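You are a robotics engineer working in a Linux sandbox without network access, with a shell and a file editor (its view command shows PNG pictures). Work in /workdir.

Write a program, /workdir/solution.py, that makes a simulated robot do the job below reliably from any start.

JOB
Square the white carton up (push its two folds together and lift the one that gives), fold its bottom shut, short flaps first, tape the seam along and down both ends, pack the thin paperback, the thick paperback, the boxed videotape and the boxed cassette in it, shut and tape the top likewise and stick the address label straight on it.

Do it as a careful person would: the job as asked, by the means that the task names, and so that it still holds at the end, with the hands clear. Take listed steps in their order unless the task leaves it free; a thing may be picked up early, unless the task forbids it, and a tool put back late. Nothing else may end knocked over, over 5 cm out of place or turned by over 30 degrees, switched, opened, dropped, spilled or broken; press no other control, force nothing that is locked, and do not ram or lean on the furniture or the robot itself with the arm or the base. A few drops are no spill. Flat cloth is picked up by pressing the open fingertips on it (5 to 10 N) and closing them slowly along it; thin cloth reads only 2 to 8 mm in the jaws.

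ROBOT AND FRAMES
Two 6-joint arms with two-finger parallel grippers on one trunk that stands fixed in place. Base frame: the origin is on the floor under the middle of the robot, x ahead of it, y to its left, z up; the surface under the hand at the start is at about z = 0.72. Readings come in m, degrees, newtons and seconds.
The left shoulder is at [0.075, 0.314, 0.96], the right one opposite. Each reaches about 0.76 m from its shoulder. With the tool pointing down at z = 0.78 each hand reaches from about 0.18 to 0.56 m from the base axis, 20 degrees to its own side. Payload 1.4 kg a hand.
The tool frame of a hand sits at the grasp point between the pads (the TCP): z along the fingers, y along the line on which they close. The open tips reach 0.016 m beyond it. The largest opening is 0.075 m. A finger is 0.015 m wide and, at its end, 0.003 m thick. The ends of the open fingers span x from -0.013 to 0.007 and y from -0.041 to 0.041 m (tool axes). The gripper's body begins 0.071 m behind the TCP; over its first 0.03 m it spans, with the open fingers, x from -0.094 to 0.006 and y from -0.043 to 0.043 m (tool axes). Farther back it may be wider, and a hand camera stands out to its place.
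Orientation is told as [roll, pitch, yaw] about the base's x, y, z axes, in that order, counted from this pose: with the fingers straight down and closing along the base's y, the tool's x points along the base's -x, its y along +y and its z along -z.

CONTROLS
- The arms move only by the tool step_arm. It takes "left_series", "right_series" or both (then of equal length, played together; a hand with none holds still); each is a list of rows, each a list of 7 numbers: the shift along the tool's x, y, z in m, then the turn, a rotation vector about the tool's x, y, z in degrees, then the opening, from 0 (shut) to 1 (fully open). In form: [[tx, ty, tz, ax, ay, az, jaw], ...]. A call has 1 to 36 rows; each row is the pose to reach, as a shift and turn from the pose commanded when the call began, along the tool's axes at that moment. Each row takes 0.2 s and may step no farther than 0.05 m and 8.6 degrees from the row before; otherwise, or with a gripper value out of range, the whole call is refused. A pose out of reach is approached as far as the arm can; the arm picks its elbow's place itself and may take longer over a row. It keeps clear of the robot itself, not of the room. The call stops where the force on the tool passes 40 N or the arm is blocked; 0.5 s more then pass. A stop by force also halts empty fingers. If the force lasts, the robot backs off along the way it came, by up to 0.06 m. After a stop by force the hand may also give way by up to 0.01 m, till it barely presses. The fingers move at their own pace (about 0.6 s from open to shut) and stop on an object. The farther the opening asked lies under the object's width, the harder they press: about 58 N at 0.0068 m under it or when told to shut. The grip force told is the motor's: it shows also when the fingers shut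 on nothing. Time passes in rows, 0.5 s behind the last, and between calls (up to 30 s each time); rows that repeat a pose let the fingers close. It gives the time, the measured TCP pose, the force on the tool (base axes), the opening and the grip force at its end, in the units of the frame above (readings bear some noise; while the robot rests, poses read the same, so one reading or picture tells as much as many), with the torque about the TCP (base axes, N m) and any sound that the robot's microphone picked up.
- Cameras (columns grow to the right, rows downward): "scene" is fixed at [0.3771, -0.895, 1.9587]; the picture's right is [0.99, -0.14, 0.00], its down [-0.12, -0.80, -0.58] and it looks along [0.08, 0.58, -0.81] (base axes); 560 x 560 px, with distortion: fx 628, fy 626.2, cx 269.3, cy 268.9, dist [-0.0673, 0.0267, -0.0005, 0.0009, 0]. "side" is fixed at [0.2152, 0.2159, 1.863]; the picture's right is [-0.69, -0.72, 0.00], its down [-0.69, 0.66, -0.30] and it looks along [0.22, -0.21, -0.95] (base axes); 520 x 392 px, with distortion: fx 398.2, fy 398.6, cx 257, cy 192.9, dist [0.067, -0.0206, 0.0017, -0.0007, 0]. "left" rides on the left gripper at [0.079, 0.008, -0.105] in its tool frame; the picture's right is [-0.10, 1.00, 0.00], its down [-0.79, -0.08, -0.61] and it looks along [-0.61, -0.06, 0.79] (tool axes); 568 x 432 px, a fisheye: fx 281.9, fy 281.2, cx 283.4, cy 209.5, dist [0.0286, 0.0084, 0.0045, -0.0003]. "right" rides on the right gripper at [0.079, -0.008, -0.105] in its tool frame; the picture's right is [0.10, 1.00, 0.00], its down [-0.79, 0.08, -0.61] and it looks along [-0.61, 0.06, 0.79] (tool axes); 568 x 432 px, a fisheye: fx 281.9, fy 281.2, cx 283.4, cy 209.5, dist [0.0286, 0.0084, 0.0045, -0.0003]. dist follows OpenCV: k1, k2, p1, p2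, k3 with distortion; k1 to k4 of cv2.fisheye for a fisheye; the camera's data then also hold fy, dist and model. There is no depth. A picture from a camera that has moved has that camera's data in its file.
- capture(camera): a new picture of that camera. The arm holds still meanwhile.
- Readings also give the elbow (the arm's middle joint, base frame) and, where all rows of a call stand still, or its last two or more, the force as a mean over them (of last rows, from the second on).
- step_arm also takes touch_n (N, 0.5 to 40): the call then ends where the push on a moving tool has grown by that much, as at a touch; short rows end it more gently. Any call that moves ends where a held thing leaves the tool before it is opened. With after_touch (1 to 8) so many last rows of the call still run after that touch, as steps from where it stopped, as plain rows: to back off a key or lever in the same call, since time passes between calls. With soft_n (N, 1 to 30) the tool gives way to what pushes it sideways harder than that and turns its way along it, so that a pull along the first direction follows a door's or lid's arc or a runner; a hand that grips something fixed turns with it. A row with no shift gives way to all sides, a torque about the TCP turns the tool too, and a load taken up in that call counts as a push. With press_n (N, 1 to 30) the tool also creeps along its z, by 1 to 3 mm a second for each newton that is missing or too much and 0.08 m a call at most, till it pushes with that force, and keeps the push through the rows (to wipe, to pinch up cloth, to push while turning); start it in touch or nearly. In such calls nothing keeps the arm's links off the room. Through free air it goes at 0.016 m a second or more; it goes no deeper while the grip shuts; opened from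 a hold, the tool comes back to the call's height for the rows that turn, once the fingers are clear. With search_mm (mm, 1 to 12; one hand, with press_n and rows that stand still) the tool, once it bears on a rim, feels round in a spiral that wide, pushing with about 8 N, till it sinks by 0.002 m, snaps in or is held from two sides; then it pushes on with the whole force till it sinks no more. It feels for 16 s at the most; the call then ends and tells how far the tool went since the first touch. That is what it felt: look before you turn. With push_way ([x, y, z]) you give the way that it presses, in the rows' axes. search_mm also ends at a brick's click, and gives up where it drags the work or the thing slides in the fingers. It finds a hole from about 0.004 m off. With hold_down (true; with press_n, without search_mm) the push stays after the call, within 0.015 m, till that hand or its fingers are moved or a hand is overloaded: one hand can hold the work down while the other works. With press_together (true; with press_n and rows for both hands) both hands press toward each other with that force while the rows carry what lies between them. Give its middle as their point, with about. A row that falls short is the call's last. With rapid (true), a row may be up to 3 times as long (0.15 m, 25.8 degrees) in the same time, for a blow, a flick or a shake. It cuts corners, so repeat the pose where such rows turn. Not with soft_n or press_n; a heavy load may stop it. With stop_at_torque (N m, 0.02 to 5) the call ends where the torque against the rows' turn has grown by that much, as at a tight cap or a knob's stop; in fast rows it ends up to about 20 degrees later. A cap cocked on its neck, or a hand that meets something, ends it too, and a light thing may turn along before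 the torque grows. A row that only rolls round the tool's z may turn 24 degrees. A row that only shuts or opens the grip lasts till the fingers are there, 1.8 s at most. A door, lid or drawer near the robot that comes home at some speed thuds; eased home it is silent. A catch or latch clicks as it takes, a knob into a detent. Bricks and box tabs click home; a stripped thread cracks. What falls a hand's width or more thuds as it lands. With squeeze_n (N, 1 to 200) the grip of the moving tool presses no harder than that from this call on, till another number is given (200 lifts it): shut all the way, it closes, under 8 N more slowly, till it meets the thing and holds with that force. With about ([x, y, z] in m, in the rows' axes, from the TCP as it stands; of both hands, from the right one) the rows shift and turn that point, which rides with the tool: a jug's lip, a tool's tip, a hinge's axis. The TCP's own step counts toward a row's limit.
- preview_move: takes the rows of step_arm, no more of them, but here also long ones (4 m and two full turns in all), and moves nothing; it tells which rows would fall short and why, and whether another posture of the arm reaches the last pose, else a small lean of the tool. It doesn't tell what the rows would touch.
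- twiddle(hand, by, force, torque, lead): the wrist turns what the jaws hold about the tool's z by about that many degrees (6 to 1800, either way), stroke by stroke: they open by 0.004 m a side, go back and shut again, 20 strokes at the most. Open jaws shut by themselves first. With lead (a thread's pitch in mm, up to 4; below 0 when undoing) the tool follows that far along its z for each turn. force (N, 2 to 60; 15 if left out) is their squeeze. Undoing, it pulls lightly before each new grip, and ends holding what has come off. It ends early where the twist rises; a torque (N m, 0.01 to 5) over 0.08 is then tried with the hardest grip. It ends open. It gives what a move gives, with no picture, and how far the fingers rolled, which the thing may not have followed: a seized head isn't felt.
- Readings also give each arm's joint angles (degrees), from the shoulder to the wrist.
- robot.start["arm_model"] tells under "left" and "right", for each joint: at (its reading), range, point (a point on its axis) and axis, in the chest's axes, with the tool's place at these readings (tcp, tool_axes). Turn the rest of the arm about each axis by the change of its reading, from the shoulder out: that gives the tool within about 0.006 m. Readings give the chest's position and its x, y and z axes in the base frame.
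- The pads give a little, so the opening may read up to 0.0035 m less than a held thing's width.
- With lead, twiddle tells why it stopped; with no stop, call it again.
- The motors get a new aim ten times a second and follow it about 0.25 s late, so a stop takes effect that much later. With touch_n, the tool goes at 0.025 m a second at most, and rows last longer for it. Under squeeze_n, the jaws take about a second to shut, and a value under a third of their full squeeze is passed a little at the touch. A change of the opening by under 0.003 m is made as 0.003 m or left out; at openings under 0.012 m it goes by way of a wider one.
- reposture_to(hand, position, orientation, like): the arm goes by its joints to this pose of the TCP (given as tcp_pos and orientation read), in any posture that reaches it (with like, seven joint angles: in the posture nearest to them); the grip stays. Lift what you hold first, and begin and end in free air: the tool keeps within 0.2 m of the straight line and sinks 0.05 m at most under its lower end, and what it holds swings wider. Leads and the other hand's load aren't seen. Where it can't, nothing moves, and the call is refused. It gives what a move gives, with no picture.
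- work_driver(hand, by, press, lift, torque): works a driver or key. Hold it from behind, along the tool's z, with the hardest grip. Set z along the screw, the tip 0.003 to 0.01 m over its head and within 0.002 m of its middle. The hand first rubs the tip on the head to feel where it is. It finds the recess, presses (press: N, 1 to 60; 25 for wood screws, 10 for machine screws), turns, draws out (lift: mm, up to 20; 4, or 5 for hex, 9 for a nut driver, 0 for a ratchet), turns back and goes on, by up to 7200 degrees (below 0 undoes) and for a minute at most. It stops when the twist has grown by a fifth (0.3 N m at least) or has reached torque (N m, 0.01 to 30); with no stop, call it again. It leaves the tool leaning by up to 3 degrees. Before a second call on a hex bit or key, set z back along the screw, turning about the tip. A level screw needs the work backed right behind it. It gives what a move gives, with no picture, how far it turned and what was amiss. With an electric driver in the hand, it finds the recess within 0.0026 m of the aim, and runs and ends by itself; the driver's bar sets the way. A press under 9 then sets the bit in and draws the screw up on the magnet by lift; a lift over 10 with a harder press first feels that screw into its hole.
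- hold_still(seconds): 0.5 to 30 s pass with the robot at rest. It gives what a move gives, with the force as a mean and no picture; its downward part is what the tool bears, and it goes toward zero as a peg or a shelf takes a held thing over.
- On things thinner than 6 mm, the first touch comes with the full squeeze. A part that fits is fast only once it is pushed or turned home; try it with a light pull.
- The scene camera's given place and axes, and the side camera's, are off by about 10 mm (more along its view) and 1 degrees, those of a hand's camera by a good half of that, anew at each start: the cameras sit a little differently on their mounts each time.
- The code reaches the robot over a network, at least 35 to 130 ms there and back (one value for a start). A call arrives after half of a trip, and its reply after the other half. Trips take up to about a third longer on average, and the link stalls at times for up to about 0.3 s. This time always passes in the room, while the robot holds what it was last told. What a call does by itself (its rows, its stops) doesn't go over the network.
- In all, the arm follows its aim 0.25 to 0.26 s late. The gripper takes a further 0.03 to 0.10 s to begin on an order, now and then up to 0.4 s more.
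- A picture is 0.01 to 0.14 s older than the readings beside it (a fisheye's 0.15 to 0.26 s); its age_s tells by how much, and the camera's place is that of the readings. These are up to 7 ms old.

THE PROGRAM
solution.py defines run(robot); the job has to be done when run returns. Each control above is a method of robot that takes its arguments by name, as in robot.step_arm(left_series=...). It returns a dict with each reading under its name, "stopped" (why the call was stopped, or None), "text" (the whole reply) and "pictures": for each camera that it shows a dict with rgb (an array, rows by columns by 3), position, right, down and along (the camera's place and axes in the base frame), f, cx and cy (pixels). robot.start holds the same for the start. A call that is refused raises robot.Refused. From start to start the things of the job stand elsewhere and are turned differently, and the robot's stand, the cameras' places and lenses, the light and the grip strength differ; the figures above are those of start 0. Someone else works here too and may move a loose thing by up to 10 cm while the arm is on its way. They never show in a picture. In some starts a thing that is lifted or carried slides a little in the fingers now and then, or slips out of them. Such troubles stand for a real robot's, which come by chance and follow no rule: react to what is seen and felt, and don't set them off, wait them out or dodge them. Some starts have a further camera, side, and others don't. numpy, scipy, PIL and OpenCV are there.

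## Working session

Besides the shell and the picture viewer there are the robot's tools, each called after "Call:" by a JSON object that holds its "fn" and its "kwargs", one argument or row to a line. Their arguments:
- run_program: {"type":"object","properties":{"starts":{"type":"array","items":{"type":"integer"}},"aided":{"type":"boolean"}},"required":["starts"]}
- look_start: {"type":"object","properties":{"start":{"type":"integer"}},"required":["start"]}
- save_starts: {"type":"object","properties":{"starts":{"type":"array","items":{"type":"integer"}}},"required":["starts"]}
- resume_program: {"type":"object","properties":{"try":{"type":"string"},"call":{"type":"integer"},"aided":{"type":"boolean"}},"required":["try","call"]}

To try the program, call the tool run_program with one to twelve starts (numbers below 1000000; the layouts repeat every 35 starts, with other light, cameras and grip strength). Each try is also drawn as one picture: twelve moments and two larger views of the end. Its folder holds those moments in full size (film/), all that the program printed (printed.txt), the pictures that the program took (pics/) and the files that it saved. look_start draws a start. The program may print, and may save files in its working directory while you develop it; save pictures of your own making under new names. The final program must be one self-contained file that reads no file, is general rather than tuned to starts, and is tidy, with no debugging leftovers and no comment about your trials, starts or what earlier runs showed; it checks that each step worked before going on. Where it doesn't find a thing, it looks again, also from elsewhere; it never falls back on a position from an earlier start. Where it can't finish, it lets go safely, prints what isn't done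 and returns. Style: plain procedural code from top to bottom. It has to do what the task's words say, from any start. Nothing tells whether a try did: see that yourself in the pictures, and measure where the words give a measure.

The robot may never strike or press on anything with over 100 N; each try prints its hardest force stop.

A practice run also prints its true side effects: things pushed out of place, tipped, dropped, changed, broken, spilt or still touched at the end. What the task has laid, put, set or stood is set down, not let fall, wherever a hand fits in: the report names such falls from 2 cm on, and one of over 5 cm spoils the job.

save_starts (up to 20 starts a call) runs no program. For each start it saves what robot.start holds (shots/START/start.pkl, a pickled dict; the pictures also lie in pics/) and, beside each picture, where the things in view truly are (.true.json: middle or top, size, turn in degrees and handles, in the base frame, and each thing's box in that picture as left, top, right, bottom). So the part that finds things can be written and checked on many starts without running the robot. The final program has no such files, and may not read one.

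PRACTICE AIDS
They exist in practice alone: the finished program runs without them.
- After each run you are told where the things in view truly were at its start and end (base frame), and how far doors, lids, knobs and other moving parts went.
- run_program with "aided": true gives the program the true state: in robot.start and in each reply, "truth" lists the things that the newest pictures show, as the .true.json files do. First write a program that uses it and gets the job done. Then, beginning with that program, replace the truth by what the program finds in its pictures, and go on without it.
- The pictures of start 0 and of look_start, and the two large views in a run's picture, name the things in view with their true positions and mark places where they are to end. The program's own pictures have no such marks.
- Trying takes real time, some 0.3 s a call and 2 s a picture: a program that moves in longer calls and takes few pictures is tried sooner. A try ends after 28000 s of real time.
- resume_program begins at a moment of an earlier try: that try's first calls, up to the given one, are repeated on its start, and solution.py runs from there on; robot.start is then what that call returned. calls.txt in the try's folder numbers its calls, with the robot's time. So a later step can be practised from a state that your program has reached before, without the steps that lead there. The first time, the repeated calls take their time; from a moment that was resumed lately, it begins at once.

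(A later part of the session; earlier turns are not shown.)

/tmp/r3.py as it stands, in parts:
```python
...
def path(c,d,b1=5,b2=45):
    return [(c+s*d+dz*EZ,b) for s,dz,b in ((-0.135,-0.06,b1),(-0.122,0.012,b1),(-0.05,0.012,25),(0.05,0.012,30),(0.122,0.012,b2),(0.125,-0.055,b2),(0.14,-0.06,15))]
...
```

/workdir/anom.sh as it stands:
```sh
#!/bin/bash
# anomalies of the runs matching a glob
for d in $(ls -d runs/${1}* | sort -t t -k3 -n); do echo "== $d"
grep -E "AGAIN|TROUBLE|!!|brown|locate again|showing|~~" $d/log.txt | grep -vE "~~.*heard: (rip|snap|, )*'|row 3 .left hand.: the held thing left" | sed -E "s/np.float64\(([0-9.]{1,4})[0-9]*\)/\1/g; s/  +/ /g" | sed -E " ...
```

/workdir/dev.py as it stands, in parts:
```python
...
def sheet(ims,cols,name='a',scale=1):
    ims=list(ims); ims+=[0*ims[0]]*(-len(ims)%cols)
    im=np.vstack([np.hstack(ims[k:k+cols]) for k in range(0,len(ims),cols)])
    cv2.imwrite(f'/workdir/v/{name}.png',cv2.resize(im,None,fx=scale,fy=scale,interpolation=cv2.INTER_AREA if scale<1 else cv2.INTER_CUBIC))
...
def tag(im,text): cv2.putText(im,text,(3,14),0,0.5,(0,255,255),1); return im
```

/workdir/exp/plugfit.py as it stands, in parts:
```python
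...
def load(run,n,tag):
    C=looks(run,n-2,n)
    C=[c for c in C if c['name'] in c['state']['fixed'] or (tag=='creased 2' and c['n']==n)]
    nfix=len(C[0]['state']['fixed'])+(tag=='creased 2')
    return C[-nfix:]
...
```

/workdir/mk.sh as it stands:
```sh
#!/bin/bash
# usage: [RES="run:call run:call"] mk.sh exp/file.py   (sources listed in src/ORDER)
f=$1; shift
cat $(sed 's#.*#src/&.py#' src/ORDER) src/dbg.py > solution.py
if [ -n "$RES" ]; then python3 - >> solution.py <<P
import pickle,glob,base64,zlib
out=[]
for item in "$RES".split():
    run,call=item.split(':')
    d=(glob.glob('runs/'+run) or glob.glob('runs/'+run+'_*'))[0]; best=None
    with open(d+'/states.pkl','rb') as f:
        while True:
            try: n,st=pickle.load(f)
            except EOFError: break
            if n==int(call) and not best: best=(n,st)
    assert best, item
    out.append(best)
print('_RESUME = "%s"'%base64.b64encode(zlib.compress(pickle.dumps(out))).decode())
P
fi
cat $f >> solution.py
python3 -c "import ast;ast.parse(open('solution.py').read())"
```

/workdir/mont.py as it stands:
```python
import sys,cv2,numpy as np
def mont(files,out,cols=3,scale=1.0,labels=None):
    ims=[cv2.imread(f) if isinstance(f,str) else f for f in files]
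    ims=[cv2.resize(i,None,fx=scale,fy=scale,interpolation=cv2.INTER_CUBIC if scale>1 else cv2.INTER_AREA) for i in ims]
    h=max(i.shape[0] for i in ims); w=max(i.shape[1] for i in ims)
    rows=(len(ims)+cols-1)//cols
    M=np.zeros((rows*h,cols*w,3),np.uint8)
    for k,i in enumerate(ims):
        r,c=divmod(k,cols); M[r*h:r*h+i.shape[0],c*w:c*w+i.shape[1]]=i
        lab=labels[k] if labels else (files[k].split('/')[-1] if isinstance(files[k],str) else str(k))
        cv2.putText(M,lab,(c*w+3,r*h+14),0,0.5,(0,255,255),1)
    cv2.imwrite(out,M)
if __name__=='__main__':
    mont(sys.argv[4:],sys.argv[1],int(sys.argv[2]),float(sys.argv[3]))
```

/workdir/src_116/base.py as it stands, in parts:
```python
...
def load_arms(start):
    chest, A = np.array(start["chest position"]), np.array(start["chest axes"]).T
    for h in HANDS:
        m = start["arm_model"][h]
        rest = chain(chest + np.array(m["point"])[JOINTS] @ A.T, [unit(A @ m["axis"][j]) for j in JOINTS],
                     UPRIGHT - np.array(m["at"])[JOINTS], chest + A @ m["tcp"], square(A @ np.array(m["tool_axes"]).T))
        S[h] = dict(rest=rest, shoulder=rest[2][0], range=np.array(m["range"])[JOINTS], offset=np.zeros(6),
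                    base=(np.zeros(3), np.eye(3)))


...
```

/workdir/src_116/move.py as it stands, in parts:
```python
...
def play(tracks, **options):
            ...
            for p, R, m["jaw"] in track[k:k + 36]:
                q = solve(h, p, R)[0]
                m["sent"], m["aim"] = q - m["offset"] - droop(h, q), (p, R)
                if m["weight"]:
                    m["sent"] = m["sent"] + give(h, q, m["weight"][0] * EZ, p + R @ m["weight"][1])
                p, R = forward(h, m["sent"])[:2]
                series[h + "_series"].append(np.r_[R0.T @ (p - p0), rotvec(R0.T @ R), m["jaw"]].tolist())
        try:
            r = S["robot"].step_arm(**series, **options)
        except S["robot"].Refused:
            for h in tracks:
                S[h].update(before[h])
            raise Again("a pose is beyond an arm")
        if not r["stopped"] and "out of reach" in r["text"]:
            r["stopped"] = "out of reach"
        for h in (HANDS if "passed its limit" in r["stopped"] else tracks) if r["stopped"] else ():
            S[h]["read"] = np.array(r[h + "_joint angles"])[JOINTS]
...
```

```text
truly, at the start (base frame, m): white carton middle [0.428, 0.072, 0.722], turned -99.0 degrees; thin paperback middle [0.488, 0.433, 0.782], turned -137.0 degrees; white carton inside top [0.372, 0.08, 0.798], turned -99.0 degrees; thick paperback middle [0.447, 0.395, 0.783], turned -137.0 degrees; boxed videotape middle [0.404, 0.354, 0.78], turned -137.0 degrees; boxed cassette middle [0.365, 0.318, 0.763], turned -137.0 degrees; address label middle [0.346, -0.41, 0.803], turned -90.0 degrees; label feeder middle [0.372, -0.41, 0.765], turned -90.0 degrees; taping board middle [0.41, -0.342, 0.724], turned -90.0 degrees; blue tape gun middle [0.408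, -0.268, 0.757], turned 2.0 degrees; order rack middle [0.427, 0.375, 0.735], turned -137.0 degrees; white carton right bottom flap middle [0.304, -0.097, 0.724], turned to -0.0 degrees (shut 90.0, open 0.0); white carton right wall middle [0.401, -0.112, 0.724], turned to 2.0 degrees (shut 90.0, open 0.0); white carton back bottom flap middle [0.306, -0.061, 0.731], turned to 0.0 degrees (shut 90.0, open 0.0); white carton back wall middle [0.406, -0.077, 0.731], turned to 178.0 degrees (shut 90.0, open 0.0); white carton right top flap middle [0.497, -0.126, 0.724], turned to -0.0 degrees (shut 90.0, open 0.0)
truly, at the end (base frame, m): white carton middle [0.494, -0.044, 0.785], turned -96.0 degrees; address label middle [0.397, -0.034, 0.85], turned -6.0 degrees; white carton right top flap middle [0.409, -0.11, 0.844], turned to 89.9 degrees (shut 90.0, open 0.0); white carton back top flap middle [0.379, -0.034, 0.848], turned to 90.2 degrees (shut 90.0, open 0.0); white carton right wall middle [0.406, -0.148, 0.785], turned to 89.4 degrees (shut 90.0, open 0.0); white carton left top flap middle [0.425, 0.036, 0.844], turned to 89.9 degrees (shut 90.0, open 0.0); white carton front top flap middle [0.456, -0.04, 0.848], turned to 90.1 degrees (shut 90.0, open 0.0); white carton back wall middle [0.341, -0.03, 0.785], turned to 90.6 degrees (shut 90.0, open 0.0); white carton left wall middle [0.428, 0.074, 0.785], turned to 89.4 degrees (shut 90.0, open 0.0); blue tape gun middle [0.407, -0.269, 0.757], turned 1.0 degrees; label feeder middle [0.372, -0.41, 0.765], turned -90.0 degrees; taping board middle [0.41, -0.342, 0.724], turned -90.0 degrees; order rack middle [0.426, 0.375, 0.735], turned -137.0 degrees
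truly, parts that move: white carton right bottom flap turns from 90 (shut) to 0 (open) degrees: -0 at the start, -0 to 125.3 on the way, 89.7 at the end; white carton right wall turns from 90 (shut) to 0 (open) degrees: 2 at the start, 2 to 135 on the way, 89.4 at the end; white carton back bottom flap turns from 90 (shut) to 0 (open) degrees: 0 at the start, -15.7 to 90.3 on the way, 89.9 at the end; white carton back wall turns from 90 (shut) to 0 (open) degrees: 178 at the start, 45 to 178 on the way, 90.6 at the end; white carton right top flap turns from 90 (shut) to 0 (open) degrees: -0 at the start, -5 to 94.1 on the way, 89.9 at the end; white carton back top flap turns from 90 (shut) to 0 (open) degrees: 0 at the start, -2.5 to 90.3 on the way, 90.2 at the end; white carton front bottom flap turns from 90 (shut) to 0 (open) degrees: 0 at the start, -5.8 to 90.3 on the way, 90.1 at the end; white carton left bottom flap turns from 90 (shut) to 0 (open) degrees: 0 at the start, 0 to 104.7 on the way, 89.7 at the end
The carton is packed, taped and labelled.

start 111: the program ran to its end; ended at 1302 s after 814 calls; force stops 0; side effects: none; picture: runs/118_start111/film.png
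truly, at the start (base frame, m): white carton middle [0.381, 0.2, 0.722], turned 13.0 degrees; thin paperback middle [0.46, 0.446, 0.782], turned 126.0 degrees; white carton inside top [0.393, 0.145, 0.798], turned 13.0 degrees; thick paperback middle [0.427, 0.491, 0.783], turned 126.0 degrees; boxed videotape middle [0.392, 0.539, 0.78], turned 126.0 degrees; boxed cassette middle [0.36, 0.582, 0.763], turned 126.0 degrees; address label middle [0.381, -0.376, 0.803], turned -79.0 degrees; label feeder middle [0.407, -0.371, 0.765], turned -79.0 degrees; blue tape gun middle [0.415, -0.224, 0.757], turned 13.0 degrees; taping board middle [0.431, -0.296, 0.724], turned -79.0 degrees; order rack middle [0.411, 0.513, 0.735], turned 126.0 degrees; orange t-shirt middle [0.741, -0.402, 0.752], its own corners (two of the hem, then the upper outer ends) [[0.745, -0.481, 0.721], [0.737, -0.409, 0.721], [0.839, -0.353, 0.721], [0.664, -0.457, 0.721]], the middle of its top edge [0.763, -0.318, 0.725], 20% lying open; white carton left top flap middle [0.326, 0.288, 0.728], turned to 0.0 degrees (shut 90.0, open 0.0); white carton front top flap middle [0.359, 0.299, 0.722], turned to 0.0 degrees (shut 90.0, open 0.0); white carton left bottom flap middle [0.368, 0.098, 0.728], turned to 0.0 degrees (shut 90.0, open 0.0); white carton front bottom flap middle [0.403, 0.101, 0.722], turned to 0.0 degrees (shut 90.0, open 0.0)
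truly, at the end (base frame, m): white carton middle [0.493, 0.001, 0.785], turned -93.0 degrees; address label middle [0.397, 0.006, 0.85], turned -3.0 degrees; white carton left top flap middle [0.42, 0.078, 0.844], turned to 89.9 degrees (shut 90.0, open 0.0); white carton right top flap middle [0.413, -0.069, 0.844], turned to 89.9 degrees (shut 90.0, open 0.0); white carton back top flap middle [0.378, 0.007, 0.848], turned to 90.2 degrees (shut 90.0, open 0.0); white carton right wall middle [0.411, -0.107, 0.785], turned to 89.9 degrees (shut 90.0, open 0.0); white carton left wall middle [0.422, 0.116, 0.785], turned to 89.9 degrees (shut 90.0, open 0.0); blue tape gun middle [0.412, -0.225, 0.757], turned 13.0 degrees; white carton back wall middle [0.34, 0.009, 0.785], turned to 90.1 degrees (shut 90.0, open 0.0); white carton front top flap middle [0.455, 0.003, 0.848], turned to 90.1 degrees (shut 90.0, open 0.0); label feeder middle [0.407, -0.371, 0.765], turned -79.0 degrees; taping board middle [0.431, -0.296, 0.724], turned -78.0 degrees; order rack middle [0.411, 0.513, 0.735], turned 126.0 degrees
truly, parts that move: white carton left top flap turns from 90 (shut) to 0 (open) degrees: 0 at the start, -2.1 to 94 on the way, 89.9 at the end; white carton front top flap turns from 90 (shut) to 0 (open) degrees: 0 at the start, -15.2 to 90.3 on the way, 90.1 at the end; white carton left bottom flap turns from 90 (shut) to 0 (open) degrees: 0 at the start, -0.5 to 104.2 on the way, 89.7 at the end; white carton front bottom flap turns from 90 (shut) to 0 (open) degrees: 0 at the start, -3.8 to 90.3 on the way, 90 at the end; white carton left wall turns from 90 (shut) to 0 (open) degrees: 2 at the start, 2 to 135 on the way, 89.9 at the end; white carton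 back wall turns from 90 (shut) to 0 (open) degrees: 178 at the start, 45 to 178 on the way, 90.1 at the end; white carton back top flap turns from 90 (shut) to 0 (open) degrees: 0 at the start, -1 to 90.3 on the way, 90.2 at the end; white carton back bottom flap turns from 90 (shut) to 0 (open) degrees: 0 at the start, -10.6 to 90.3 on the way, 90 at the end
The carton is packed, taped and labelled.

start 112: the program ran to its end; ended at 1163 s after 747 calls; force stops 0; side effects: none; picture: runs/118_start112/film.png
truly, at the start (base frame, m): white carton middle [0.507, 0.041, 0.722], turned -103.0 degrees; thin paperback middle [0.629, 0.469, 0.782], turned -113.0 degrees; white carton inside top [0.452, 0.053, 0.798], turned -103.0 degrees; thick paperback middle [0.607, 0.417, 0.783], turned -113.0 degrees; boxed videotape middle [0.584, 0.362, 0.78], turned -113.0 degrees; boxed cassette middle [0.563, 0.314, 0.763], turned -113.0 degrees; address label middle [0.457, -0.455, 0.803], turned -86.0 degrees; white carton back bottom flap middle [0.375, -0.083, 0.731], turned to 0.0 degrees (shut 90.0, open 0.0); white carton right bottom flap middle [0.371, -0.118, 0.724], turned to -0.0 degrees (shut 90.0, open 0.0); white carton front bottom flap middle [0.409, 0.063, 0.722], turned to 0.0 degrees (shut 90.0, open 0.0); white carton back wall middle [0.474, -0.105, 0.731], turned to 178.0 degrees (shut 90.0, open 0.0); white carton left bottom flap middle [0.42, 0.097, 0.728], turned to 0.0 degrees (shut 90.0, open 0.0); white carton right wall middle [0.466, -0.14, 0.724], turned to 2.0 degrees (shut 90.0, open 0.0); white carton left wall middle [0.515, 0.075, 0.728], turned to 2.0 degrees (shut 90.0, open 0.0); white carton back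 top flap middle [0.573, -0.128, 0.731], turned to 0.0 degrees (shut 90.0, open 0.0); blue tape gun middle [0.512, -0.309, 0.757], turned 6.0 degrees
truly, at the end (base frame, m): white carton middle [0.519, -0.027, 0.785], turned -98.0 degrees; address label middle [0.425, -0.014, 0.85], turned -9.0 degrees; white carton right top flap middle [0.433, -0.089, 0.844], turned to 89.8 degrees (shut 90.0, open 0.0); white carton right wall middle [0.427, -0.127, 0.785], turned to 89.8 degrees (shut 90.0, open 0.0); white carton left top flap middle [0.454, 0.057, 0.844], turned to 89.8 degrees (shut 90.0, open 0.0); white carton back top flap middle [0.405, -0.011, 0.848], turned to 90.1 degrees (shut 90.0, open 0.0); white carton left wall middle [0.46, 0.094, 0.785], turned to 89.8 degrees (shut 90.0, open 0.0); white carton back wall middle [0.367, -0.005, 0.785], turned to 90.2 degrees (shut 90.0, open 0.0); white carton front top flap middle [0.482, -0.022, 0.848], turned to 90.1 degrees (shut 90.0, open 0.0); blue tape gun middle [0.509, -0.31, 0.757], turned 5.0 degrees; label feeder middle [0.483, -0.453, 0.765], turned -86.0 degrees; taping board middle [0.518, -0.383, 0.724], turned -86.0 degrees; order rack middle [0.591, 0.386, 0.735], turned -113.0 degrees
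truly, parts that move: white carton back bottom flap turns from 90 (shut) to 0 (open) degrees: 0 at the start, -10.3 to 90.3 on the way, 90 at the end; white carton right bottom flap turns from 90 (shut) to 0 (open) degrees: -0 at the start, -0 to 117.3 on the way, 89.7 at the end; white carton front bottom flap turns from 90 (shut) to 0 (open) degrees: 0 at the start, -4.6 to 90.3 on the way, 90 at the end; white carton back wall turns from 90 (shut) to 0 (open) degrees: 178 at the start, 45 to 178 on the way, 90.2 at the end; white carton left bottom flap turns from 90 (shut) to 0 (open) degrees: 0 at the start, -2.6 to 106.1 on the way, 89.7 at the end; white carton right wall turns from 90 (shut) to 0 (open) degrees: 2 at the start, 2 to 135 on the way, 89.8 at the end; white carton left wall turns from 90 (shut) to 0 (open) degrees: 2 at the start, 2 to 135 on the way, 89.8 at the end; white carton back top flap turns from 90 (shut) to 0 (open) degrees: 0 at the start, -1.7 to 90.3 on the way, 90.1 at the end
The carton is packed, taped and labelled.
```

```bash
cd /workdir && python3 - <<'P'
import glob,os
for r in ('118_start102','118_start107'):
    fs=sorted(glob.glob(f'runs/{r}/pics/*_scene.png')); print(r,len(fs),[os.path.basename(f)[:-10] for f in fs[-45:]], sorted(set(os.path.basename(f).split('_',1)[1] for f in glob.glob(f'runs/{r}/pics/*'))), os.listdir(f'runs/{r}'))
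P
tail -110 runs/118_start102/calls.txt | tr '\n' ';' | sed 's/ s / /g; s/step_arm/S/g; s/capture/c/g'
```

```text
118_start102 70 ['238', '252', '257', '263', '267', '299', '330', '342', '348', '355', '361', '366', '375', '381', '385', '390', '400', '416', '421', '431', '447', '451', '456', '466', '482', '487', '497', '513', '518', '528', '533', '540', '545', '548', '551', '557', '563', '574', '579', '585', '592', '599', '606', '613', '622'] ['left.json', 'left.png', 'right.json', 'right.png', 'scene.json', 'scene.png', 'side.json', 'side.png'] ['film', 'calls.txt', 'solution.py', 'printed.txt', 'pics', 'film.png']
118_start107 60 ['194', '199', '210', '215', '222', '227', '230', '233', '239', '245', '256', '262', '269', '274', '285', '297', '302', '308', '312', '320', '332', '338', '345', '350', '357', '361', '369', '423', '463', '473', '479', '486', '491', '498', '502', '506', '557', '596', '606', '612', '619', '624', '630', '639', '643'] ['left.json', 'left.png', 'right.json', 'right.png', 'scene.json', 'scene.png', 'side.json', 'side.png'] ['film', 'calls.txt', 'solution.py', 'printed.txt', 'pics', 'film.png']
496 712.4 S;497 714.0 S;498 715.7 S;499 716.5 S;500 719.1 S;501 719.1 c;502 719.2 c;503 719.2 c;504 719.3 c;505 722.5 S;506 722.5 c;507 722.6 c;508 722.6 c;509 724.5 S;510 727.4 S;511 732.0 S;512 733.5 S;513 733.5 c;514 733.6 c;515 733.7 c;516 736.1 S;517 740.5 S;518 740.6 c;519 740.6 c;520 747.2 S;521 747.3 c;522 747.3 c;523 750.1 S;524 750.1 c;525 750.2 c;526 751.3 S;527 752.3 S;528 753.0 S;529 755.4 S;530 755.4 c;531 755.5 c;532 758.1 S;533 759.0 S;534 760.4 S;535 761.8 S;536 761.8 c;537 761.8 c;538 764.0 S;539 767.5 S;540 769.4 S;541 770.2 S;542 772.3 S;543 773.1 S;544 775.2 S;545 778.6 S;546 781.4 S;547 781.4 c;548 781.5 c;549 781.5 c;550 781.6 c;551 785.2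 S;552 785.2 c;553 785.3 c;554 785.3 c;555 787.2 S;556 789.4 S;557 791.5 S;558 791.6 c;559 791.6 c;560 791.7 c;561 791.7 c;562 795.1 S;563 797.5 S;564 799.5 S;565 799.6 c;566 799.6 c;567 799.7 c;568 799.7 c;569 802.5 S;570 804.9 S;571 807.1 S;572 807.1 c;573 807.2 c;574 807.2 c;575 807.3 c;576 809.5 S;577 811.7 S;578 813.4 S;579 813.5 c;580 813.5 c;581 813.6 c;582 813.6 c;583 816.0 S;584 818.4 S;585 820.3 S;586 820.4 c;587 820.4 c;588 820.5 c;589 820.5 c;590 821.5 S;591 823.7 S;592 824.5 S;593 826.6 S;594 830.0 S;595 830.1 c;596 830.1 c;597 830.2 c;598 832.5 S;599 833.9 S;600 835.2 S;601 838.6 S;602 840.4 S;603 842.9 S;604 844.2 S;605 846.9 S;
```

View /workdir/runs/118_start107/film.png

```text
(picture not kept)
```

```bash
cd /workdir && ./mk.sh src/main.py && rm -f v/a.png && python3 - <<'P'
import glob,os,cv2,numpy as np,json
exec(open('dev.py').read())
def strip(r,cam,last,n,r_=100,p=(0.44,-0.03,0.85)):
    ims=[]
    for f in sorted(glob.glob(f'runs/{r}/pics/*_{cam}.png'))[last:][:n]:
        j=json.load(open(f.replace('.png','.json'))); im=cv2.imread(f)
        x=(np.array(p)-j['position']); z=x@j['along']; u=int(j['cx']+j.get('f',j.get('fx'))*(x@j['right'])/z); v=int(j['cy']+j.get('f',j.get('fx'))*(x@j['down'])/z)
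        im=cv2.copyMakeBorder(im,200,200,200,200,0)[v+200-r_:v+200+r_,u+200-r_:u+200+r_]
        ims.append(tag(cv2.resize(im,(256,256),interpolation=cv2.INTER_CUBIC),os.path.basename(f)[:3]))
    return ims
sheet(strip('118_start102','scene',-18,18),6)
P
```

```text
(no output)
```

View /workdir/v/a.png

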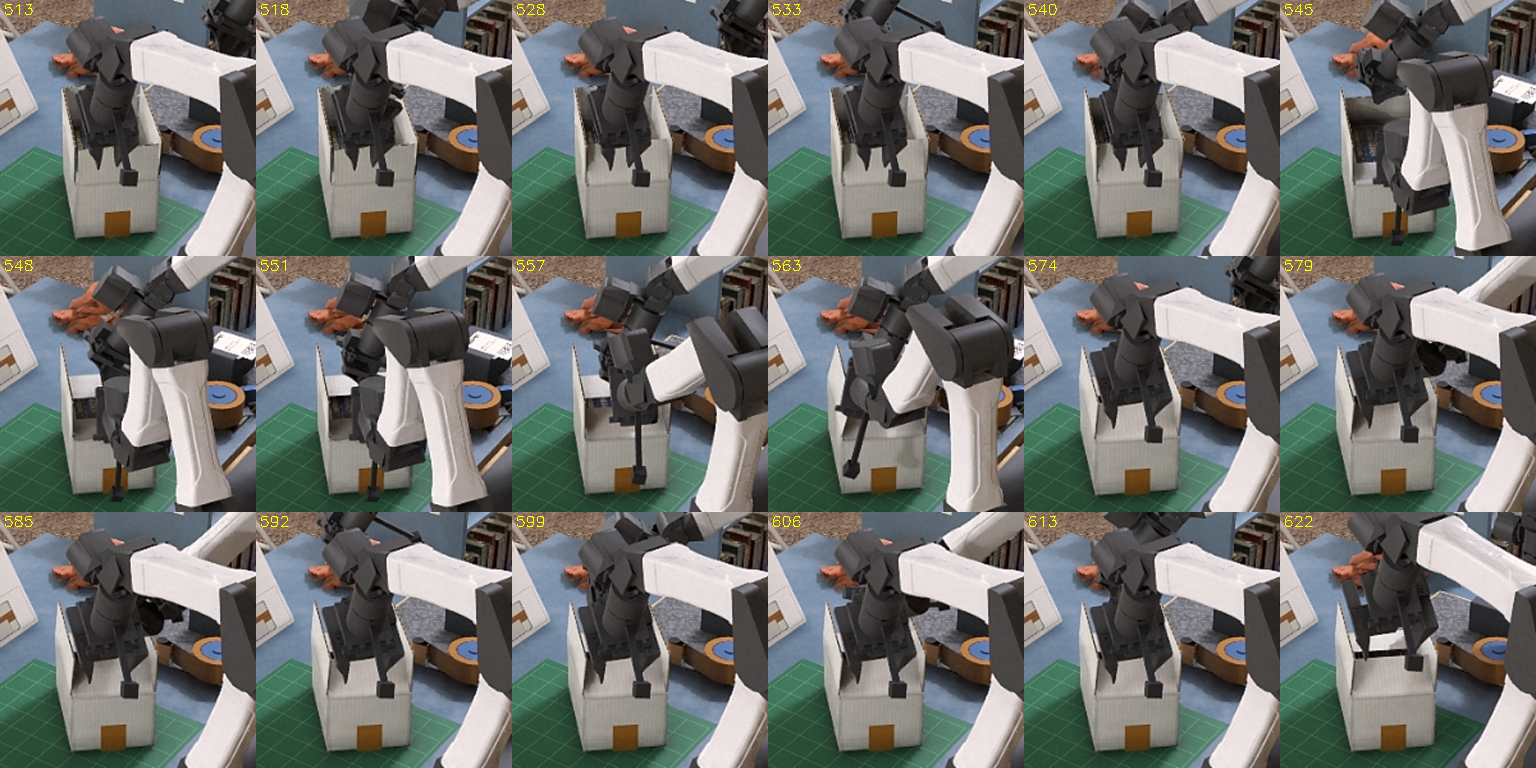

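Call:
{"fn": "run_program", "kwargs": {
  "starts": [102,107],
  "aided": true
}}

```text
start 102: the program ran to its end; ended at 1023 s after 751 calls; force stops 0; side effects: none; picture: runs/119_start102/film.png
truly, at the start (base frame, m): white carton middle [0.445, 0.045, 0.722], turned -90.0 degrees; thin paperback middle [0.392, 0.43, 0.782], turned -64.0 degrees; white carton inside top [0.387, 0.045, 0.798], turned -90.0 degrees; thick paperback middle [0.417, 0.38, 0.783], turned -64.0 degrees; boxed videotape middle [0.443, 0.327, 0.78], turned -64.0 degrees; boxed cassette middle [0.466, 0.279, 0.763], turned -64.0 degrees; address label middle [0.395, -0.448, 0.803], turned -90.0 degrees; label feeder middle [0.421, -0.448, 0.765], turned -90.0 degrees; white carton left bottom flap middle [0.347, 0.08, 0.728], turned to 0.0 degrees (shut 90.0, open 0.0); order rack middle [0.429, 0.355, 0.735], turned -64.0 degrees; taping board middle [0.46, -0.38, 0.724], turned -90.0 degrees; blue tape gun middle [0.458, -0.306, 0.757], turned 2.0 degrees; white carton left wall middle [0.445, 0.08, 0.728], turned to 2.0 degrees (shut 90.0, open 0.0); white carton front bottom flap middle [0.343, 0.045, 0.722], turned to 0.0 degrees (shut 90.0, open 0.0); white carton left top flap middle [0.542, 0.08, 0.728], turned to 0.0 degrees (shut 90.0, open 0.0); white carton right bottom flap middle [0.347, -0.14, 0.724], turned to -0.0 degrees (shut 90.0, open 0.0)
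truly, at the end (base frame, m): address label middle [0.399, -0.035, 0.85], turned -4.0 degrees; white carton right top flap middle [0.414, -0.107, 0.844], turned to 89.9 degrees (shut 90.0, open 0.0); white carton back top flap middle [0.38, -0.03, 0.848], turned to 90.2 degrees (shut 90.0, open 0.0); white carton right wall middle [0.411, -0.145, 0.785], turned to 90.4 degrees (shut 90.0, open 0.0); white carton left top flap middle [0.423, 0.04, 0.844], turned to 89.9 degrees (shut 90.0, open 0.0); white carton front top flap middle [0.457, -0.036, 0.848], turned to 90.1 degrees (shut 90.0, open 0.0); white carton left wall middle [0.426, 0.078, 0.785], turned to 90.4 degrees (shut 90.0, open 0.0); white carton back wall middle [0.342, -0.028, 0.785], turned to 89.6 degrees (shut 90.0, open 0.0); blue tape gun middle [0.453, -0.305, 0.757], turned 2.0 degrees; order rack middle [0.429, 0.355, 0.735], turned -64.0 degrees; label feeder middle [0.421, -0.448, 0.765], turned -90.0 degrees; taping board middle [0.46, -0.38, 0.724], turned -90.0 degrees
truly, parts that move: white carton left bottom flap turns from 90 (shut) to 0 (open) degrees: 0 at the start, 0 to 106.3 on the way, 89.7 at the end; white carton left wall turns from 90 (shut) to 0 (open) degrees: 2 at the start, 2 to 135 on the way, 90.4 at the end; white carton front bottom flap turns from 90 (shut) to 0 (open) degrees: 0 at the start, -0.9 to 90.3 on the way, 90 at the end; white carton left top flap turns from 90 (shut) to 0 (open) degrees: 0 at the start, 0 to 94 on the way, 89.9 at the end; white carton right bottom flap turns from 90 (shut) to 0 (open) degrees: -0 at the start, -0 to 123 on the way, 89.7 at the end; white carton right wall turns from 90 (shut) to 0 (open) degrees: 2 at the start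, 2 to 135 on the way, 90.4 at the end; white carton back bottom flap turns from 90 (shut) to 0 (open) degrees: 0 at the start, -11.3 to 90.3 on the way, 90 at the end; white carton back wall turns from 90 (shut) to 0 (open) degrees: 178 at the start, 45 to 178 on the way, 89.6 at the end
The carton is packed, taped and labelled.

start 107: the program ran to its end; ended at 1075 s after 750 calls; force stops 1, the hardest at 67 N; side effects: none; picture: runs/119_start107/film.png
truly, at the start (base frame, m): white carton middle [0.394, 0.095, 0.722], turned -90.0 degrees; thin paperback middle [0.353, 0.474, 0.782], turned -88.0 degrees; white carton inside top [0.337, 0.095, 0.798], turned -90.0 degrees; thick paperback middle [0.356, 0.418, 0.783], turned -88.0 degrees; boxed videotape middle [0.358, 0.359, 0.78], turned -88.0 degrees; boxed cassette middle [0.361, 0.306, 0.763], turned -88.0 degrees; address label middle [0.345, -0.398, 0.803], turned -90.0 degrees; blue tape gun middle [0.409, -0.256, 0.757], turned 2.0 degrees; label feeder middle [0.371, -0.398, 0.765], turned -90.0 degrees; taping board middle [0.41, -0.33, 0.724], turned -90.0 degrees; white carton right wall middle [0.394, -0.09, 0.724], turned to 2.0 degrees (shut 90.0, open 0.0); white carton right top flap middle [0.492, -0.09, 0.724], turned to -0.0 degrees (shut 90.0, open 0.0); white carton right bottom flap middle [0.297, -0.09, 0.724], turned to -0.0 degrees (shut 90.0, open 0.0); white carton back wall middle [0.394, -0.055, 0.731], turned to 178.0 degrees (shut 90.0, open 0.0); order rack middle [0.357, 0.39, 0.735], turned -88.0 degrees; white carton back top flap middle [0.496, -0.055, 0.731], turned to 0.0 degrees (shut 90.0, open 0.0)
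truly, at the end (base frame, m): white carton middle [0.518, 0.016, 0.785], turned -53.0 degrees; thin paperback middle [0.51, -0.016, 0.781], turned -59.0 degrees; thick paperback middle [0.487, -0.028, 0.782], turned -60.0 degrees; boxed videotape middle [0.459, -0.038, 0.78], turned -69.0 degrees; address label middle [0.345, -0.398, 0.803], turned -90.0 degrees; white carton back top flap middle [0.394, -0.077, 0.886], turned to -1.3 degrees (shut 90.0, open 0.0); white carton left top flap middle [0.408, 0.035, 0.866], turned to 55.6 degrees (shut 90.0, open 0.0); white carton right top flap middle [0.504, -0.095, 0.866], turned to 55.5 degrees (shut 90.0, open 0.0); white carton back wall middle [0.395, -0.076, 0.785], turned to 90.6 degrees (shut 90.0, open 0.0); white carton left wall middle [0.389, 0.06, 0.785], turned to 89.4 degrees (shut 90.0, open 0.0); blue tape gun middle [0.409, -0.257, 0.757], turned -1.0 degrees; white carton front top flap middle [0.538, 0.032, 0.877], turned to -41.7 degrees (shut 90.0, open 0.0); label feeder middle [0.371, -0.398, 0.765], turned -90.0 degrees; white carton right wall middle [0.523, -0.12, 0.785], turned to 89.4 degrees (shut 90.0, open 0.0); taping board middle [0.41, -0.33, 0.724], turned -90.0 degrees; white carton back bottom flap middle [0.426, -0.053, 0.722], turned to 90.0 degrees (shut 90.0, open 0.0)
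truly, parts that move: white carton right wall turns from 90 (shut) to 0 (open) degrees: 2 at the start, 2 to 135 on the way, 89.4 at the end; white carton right top flap turns from 90 (shut) to 0 (open) degrees: -0 at the start, -7.1 to 94.1 on the way, 55.5 at the end; white carton right bottom flap turns from 90 (shut) to 0 (open) degrees: -0 at the start, -1.6 to 119.8 on the way, 89.7 at the end; white carton back wall turns from 90 (shut) to 0 (open) degrees: 178 at the start, 45 to 178 on the way, 90.6 at the end; white carton back top flap turns from 90 (shut) to 0 (open) degrees: 0 at the start, -2.2 to 2.2 on the way, -1.3 at the end; white carton back bottom flap turns from 90 (shut) to 0 (open) degrees: 0 at the start, -12.4 to 90.3 on the way, 90 at the end; white carton front bottom flap turns from 90 (shut) to 0 (open) degrees: 0 at the start, -3.7 to 90.3 on the way, 90 at the end; white carton left bottom flap turns from 90 (shut) to 0 (open) degrees: 0 at the start, 0 to 104.2 on the way, 89.7 at the end
Stopped: a flap is not gripped. Not done: fold the short top flaps, fold the long top flaps, tape the top, put the tape gun back, stick the label on.
```

```bash
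cd /workdir && ./anom.sh 119; sed -n '/mark pack the boxed cassette/,$p' runs/119_start107/log.txt | cut -c1-200; sed -n '/mark pack the boxed cassette/,/mark fold the short top/p' runs/119_start102/log.txt | cut -c1-200
```

```text
== runs/119_start102
 brown [1.0, 1.0, 1.0]| brown [1.0, 1.0, 1.0]| showing 0.0|
== runs/119_start107
 !! call 415 row 31 (right hand): passed its limit at 67 N (the readings are from after the stop)| brown [1.0, 1.0, 1.0]| AGAIN the carton is not stood up| TROUBLE a flap is not gripped|
#### mark pack the boxed cassette call 644 t 939.2
   bring 0 1.0
   flap 0 0.0029
#### mark crease the near top flap call 659 t 959.6
   bring 0 1.0
   [creased 0] t=963.0 n=665 at [449. -29. 781.] az 128.0 sh 90 fl [25.  0.  2. -5.] seen 0.69 | err [-3. -0. -5.] -1.3 tilt 90 | b-1 f-36 l24 l89 r-1
   flap 2 0.0029
   [creased 2] t=977.8 n=676 at [454. -27. 781.] az 127.0 sh 90 fl [25.  1. 24. -9.] seen 0.70 | err [-2. -1. -5.] -0.3 tilt 90 | b-1 f-36 l24 l89 r24
   [bear] t=984.9 n=680 at [456. -27. 781.] az 126.4 sh 90 fl [100.   2.  24.  -6.] seen 0.70 | err [-4. -1. -5.] -0.8 tilt 90 | b-1 f-36 l94 l89 r24
        l tip [62. -2.  1.] err [-32. -11.  59.] rerr [-7. 14. -1.] F [ 1.  1. 15.] w 0.0
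   [pressed] t=991.9 n=683 at [455. -27. 781.] az 126.5 sh 90 fl [100.   2. 110.  -6.] seen 0.74 | err [-3. -0. -5.] -0.8 tilt 90 | b-1 f-36 l94 l89 r94
        r tip [-41.  -3.  -7.] err [  3. -24.  26.] rerr [-5.  0. -1.] F [ 7. 11. 32.] w 0.0442
   [slid] t=994.9 n=686 at [455. -27. 782.] az 127.6 sh 90 fl [100.   1. 110. -11.] seen 0.70 | err [-1.  0. -5.] 0.3 tilt 90 | b-1 f-36 l94 l90 r94
        r tip [-12.   5.  -4.] err [ -9. -19.   2.] rerr [-3.  2. -1.] F [-2. -8.  2.] w 0.0746
   [plugged] t=1002.5 n=694 at [454. -26. 781.] az 128.5 sh 90 fl [100.   0. 110. -13.] seen 0.81 | err [ 1.  1. -5.] 1.3 tilt 90 | b-1 f-36 l94 l89 r94
        r tip [-4.  7. -6.] err [-14. -16.   6.] rerr [-2.  4. -1.] F [-3.  1. 10.] w 0.0741
   flap 3 0.0
   flap 3 0.0
   flap 3 0.0
   flap 3 0.0
   flap 3 0.0
   TROUBLE a flap is not gripped
   find gun [ 0.45  -0.245] -67.1 0.22
   room at gun 0.0104
   G taken n 744 handle [ 454. -251.  757.] -68.0 0 w 0.0218 grip [17.  0. -4.] true [11. -1. -4.] rot [-0.   0.1  0. ] err [-1.  0. -0.] q [ 0. 47. 94. 40. 91. 69.]
   G carried 0.025 n 746 handle [ 310. -271.  778.] -1.0 1 w 0.0218 grip [17.  0. -4.] true [ 8.  2. -3.] rot [ 0.   0.4 -0.7] err [-6.  4. -2.] q [  7.  27. 125.  31.  90.   8.]
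#### mark pack the boxed cassette call 491 t 660.0
   bring 0 1.0
   flap 0 0.0027
#### mark crease the near top flap call 506 t 679.6
   bring 0 1.0
   [creased 0] t=683.0 n=512 at [456. -34. 790.] az 133.1 sh 90 fl [24.  1.  2.  3.] seen 0.84 | err [-1.  1.  4.] -0.2 tilt 90 | b-1 f1 l24 l90 r-2
   flap 2 0.0027
   [creased 2] t=697.2 n=523 at [461. -36. 790.] az 133.0 sh 90 fl [24.  1. 23.  4.] seen 0.82 | err [-1. -1.  5.] -0.3 tilt 90 | b-1 f1 l24 l90 r24
   [bear] t=704.2 n=527 at [462. -38. 790.] az 133.1 sh 90 fl [100.   1.  22.   2.] seen 0.73 | err [-3. -0.  5.] -0.2 tilt 90 | b-1 f1 l94 l90 r24
        l tip [66. -2. -3.] err [-32.  -6.  58.] rerr [-4. 14. -1.] F [-0. -1. 13.] w 0.0
   [pressed] t=710.8 n=530 at [463. -38. 790.] az 132.7 sh 90 fl [100.  -4. 110.   3.] seen 0.88 | err [-4. -1.  4.] -0.6 tilt 90 | b-1 f1 l94 l90 r94
        r tip [-38.   4.  -8.] err [  4. -17.  25.] rerr [-4. -0.  1.] F [ 7.  7. 27.] w 0.0443
   [slid] t=713.6 n=533 at [462. -38. 790.] az 132.9 sh 90 fl [100.  -4. 110.   3.] seen 0.79 | err [-4. -0.  4.] -0.4 tilt 90 | b-1 f1 l94 l90 r90
        r tip [-9. 15. -3.] err [-7. -9.  3.] rerr [-2.  2.  1.] F [-3. -6.  2.] w 0.075
   [plugged] t=718.9 n=539 at [461. -38. 790.] az 133.3 sh 90 fl [100.   1. 110.   4.] seen 0.89 | err [-2. -0.  4.] 0.0 tilt 90 | b-1 f1 l83 l90 r93
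        r tip [-3. 18. -8.] err [-7. -6.  4.] rerr [-1.  2.  0.] F [-1. -1.  4.] w 0.0748
   flap 3 0.0025
   bent 20 0.0025 [ 5.9 -2.9  1.5]
   bent 54 0.0025 [2.3 0.1 4.1]
   bent 78 0.0027 [-0.6  0.   2.7]
   lean 67
   [78] t=733.9 n=551 at [460. -36. 790.] az 133.7 sh 90 fl [100.   2. 100.  20.] seen 0.89 | err [-1. -0.  3.] -0.6 tilt 90 | b-1 f71 l88 l91 r89
        l tip [ 86. -23.  20.] err [-4.  2.  9.] rerr [ 5.  5. -0.] F [0. 0. 3.] w 0.0027
#### mark fold the short top flaps call 553 t 752.5
```

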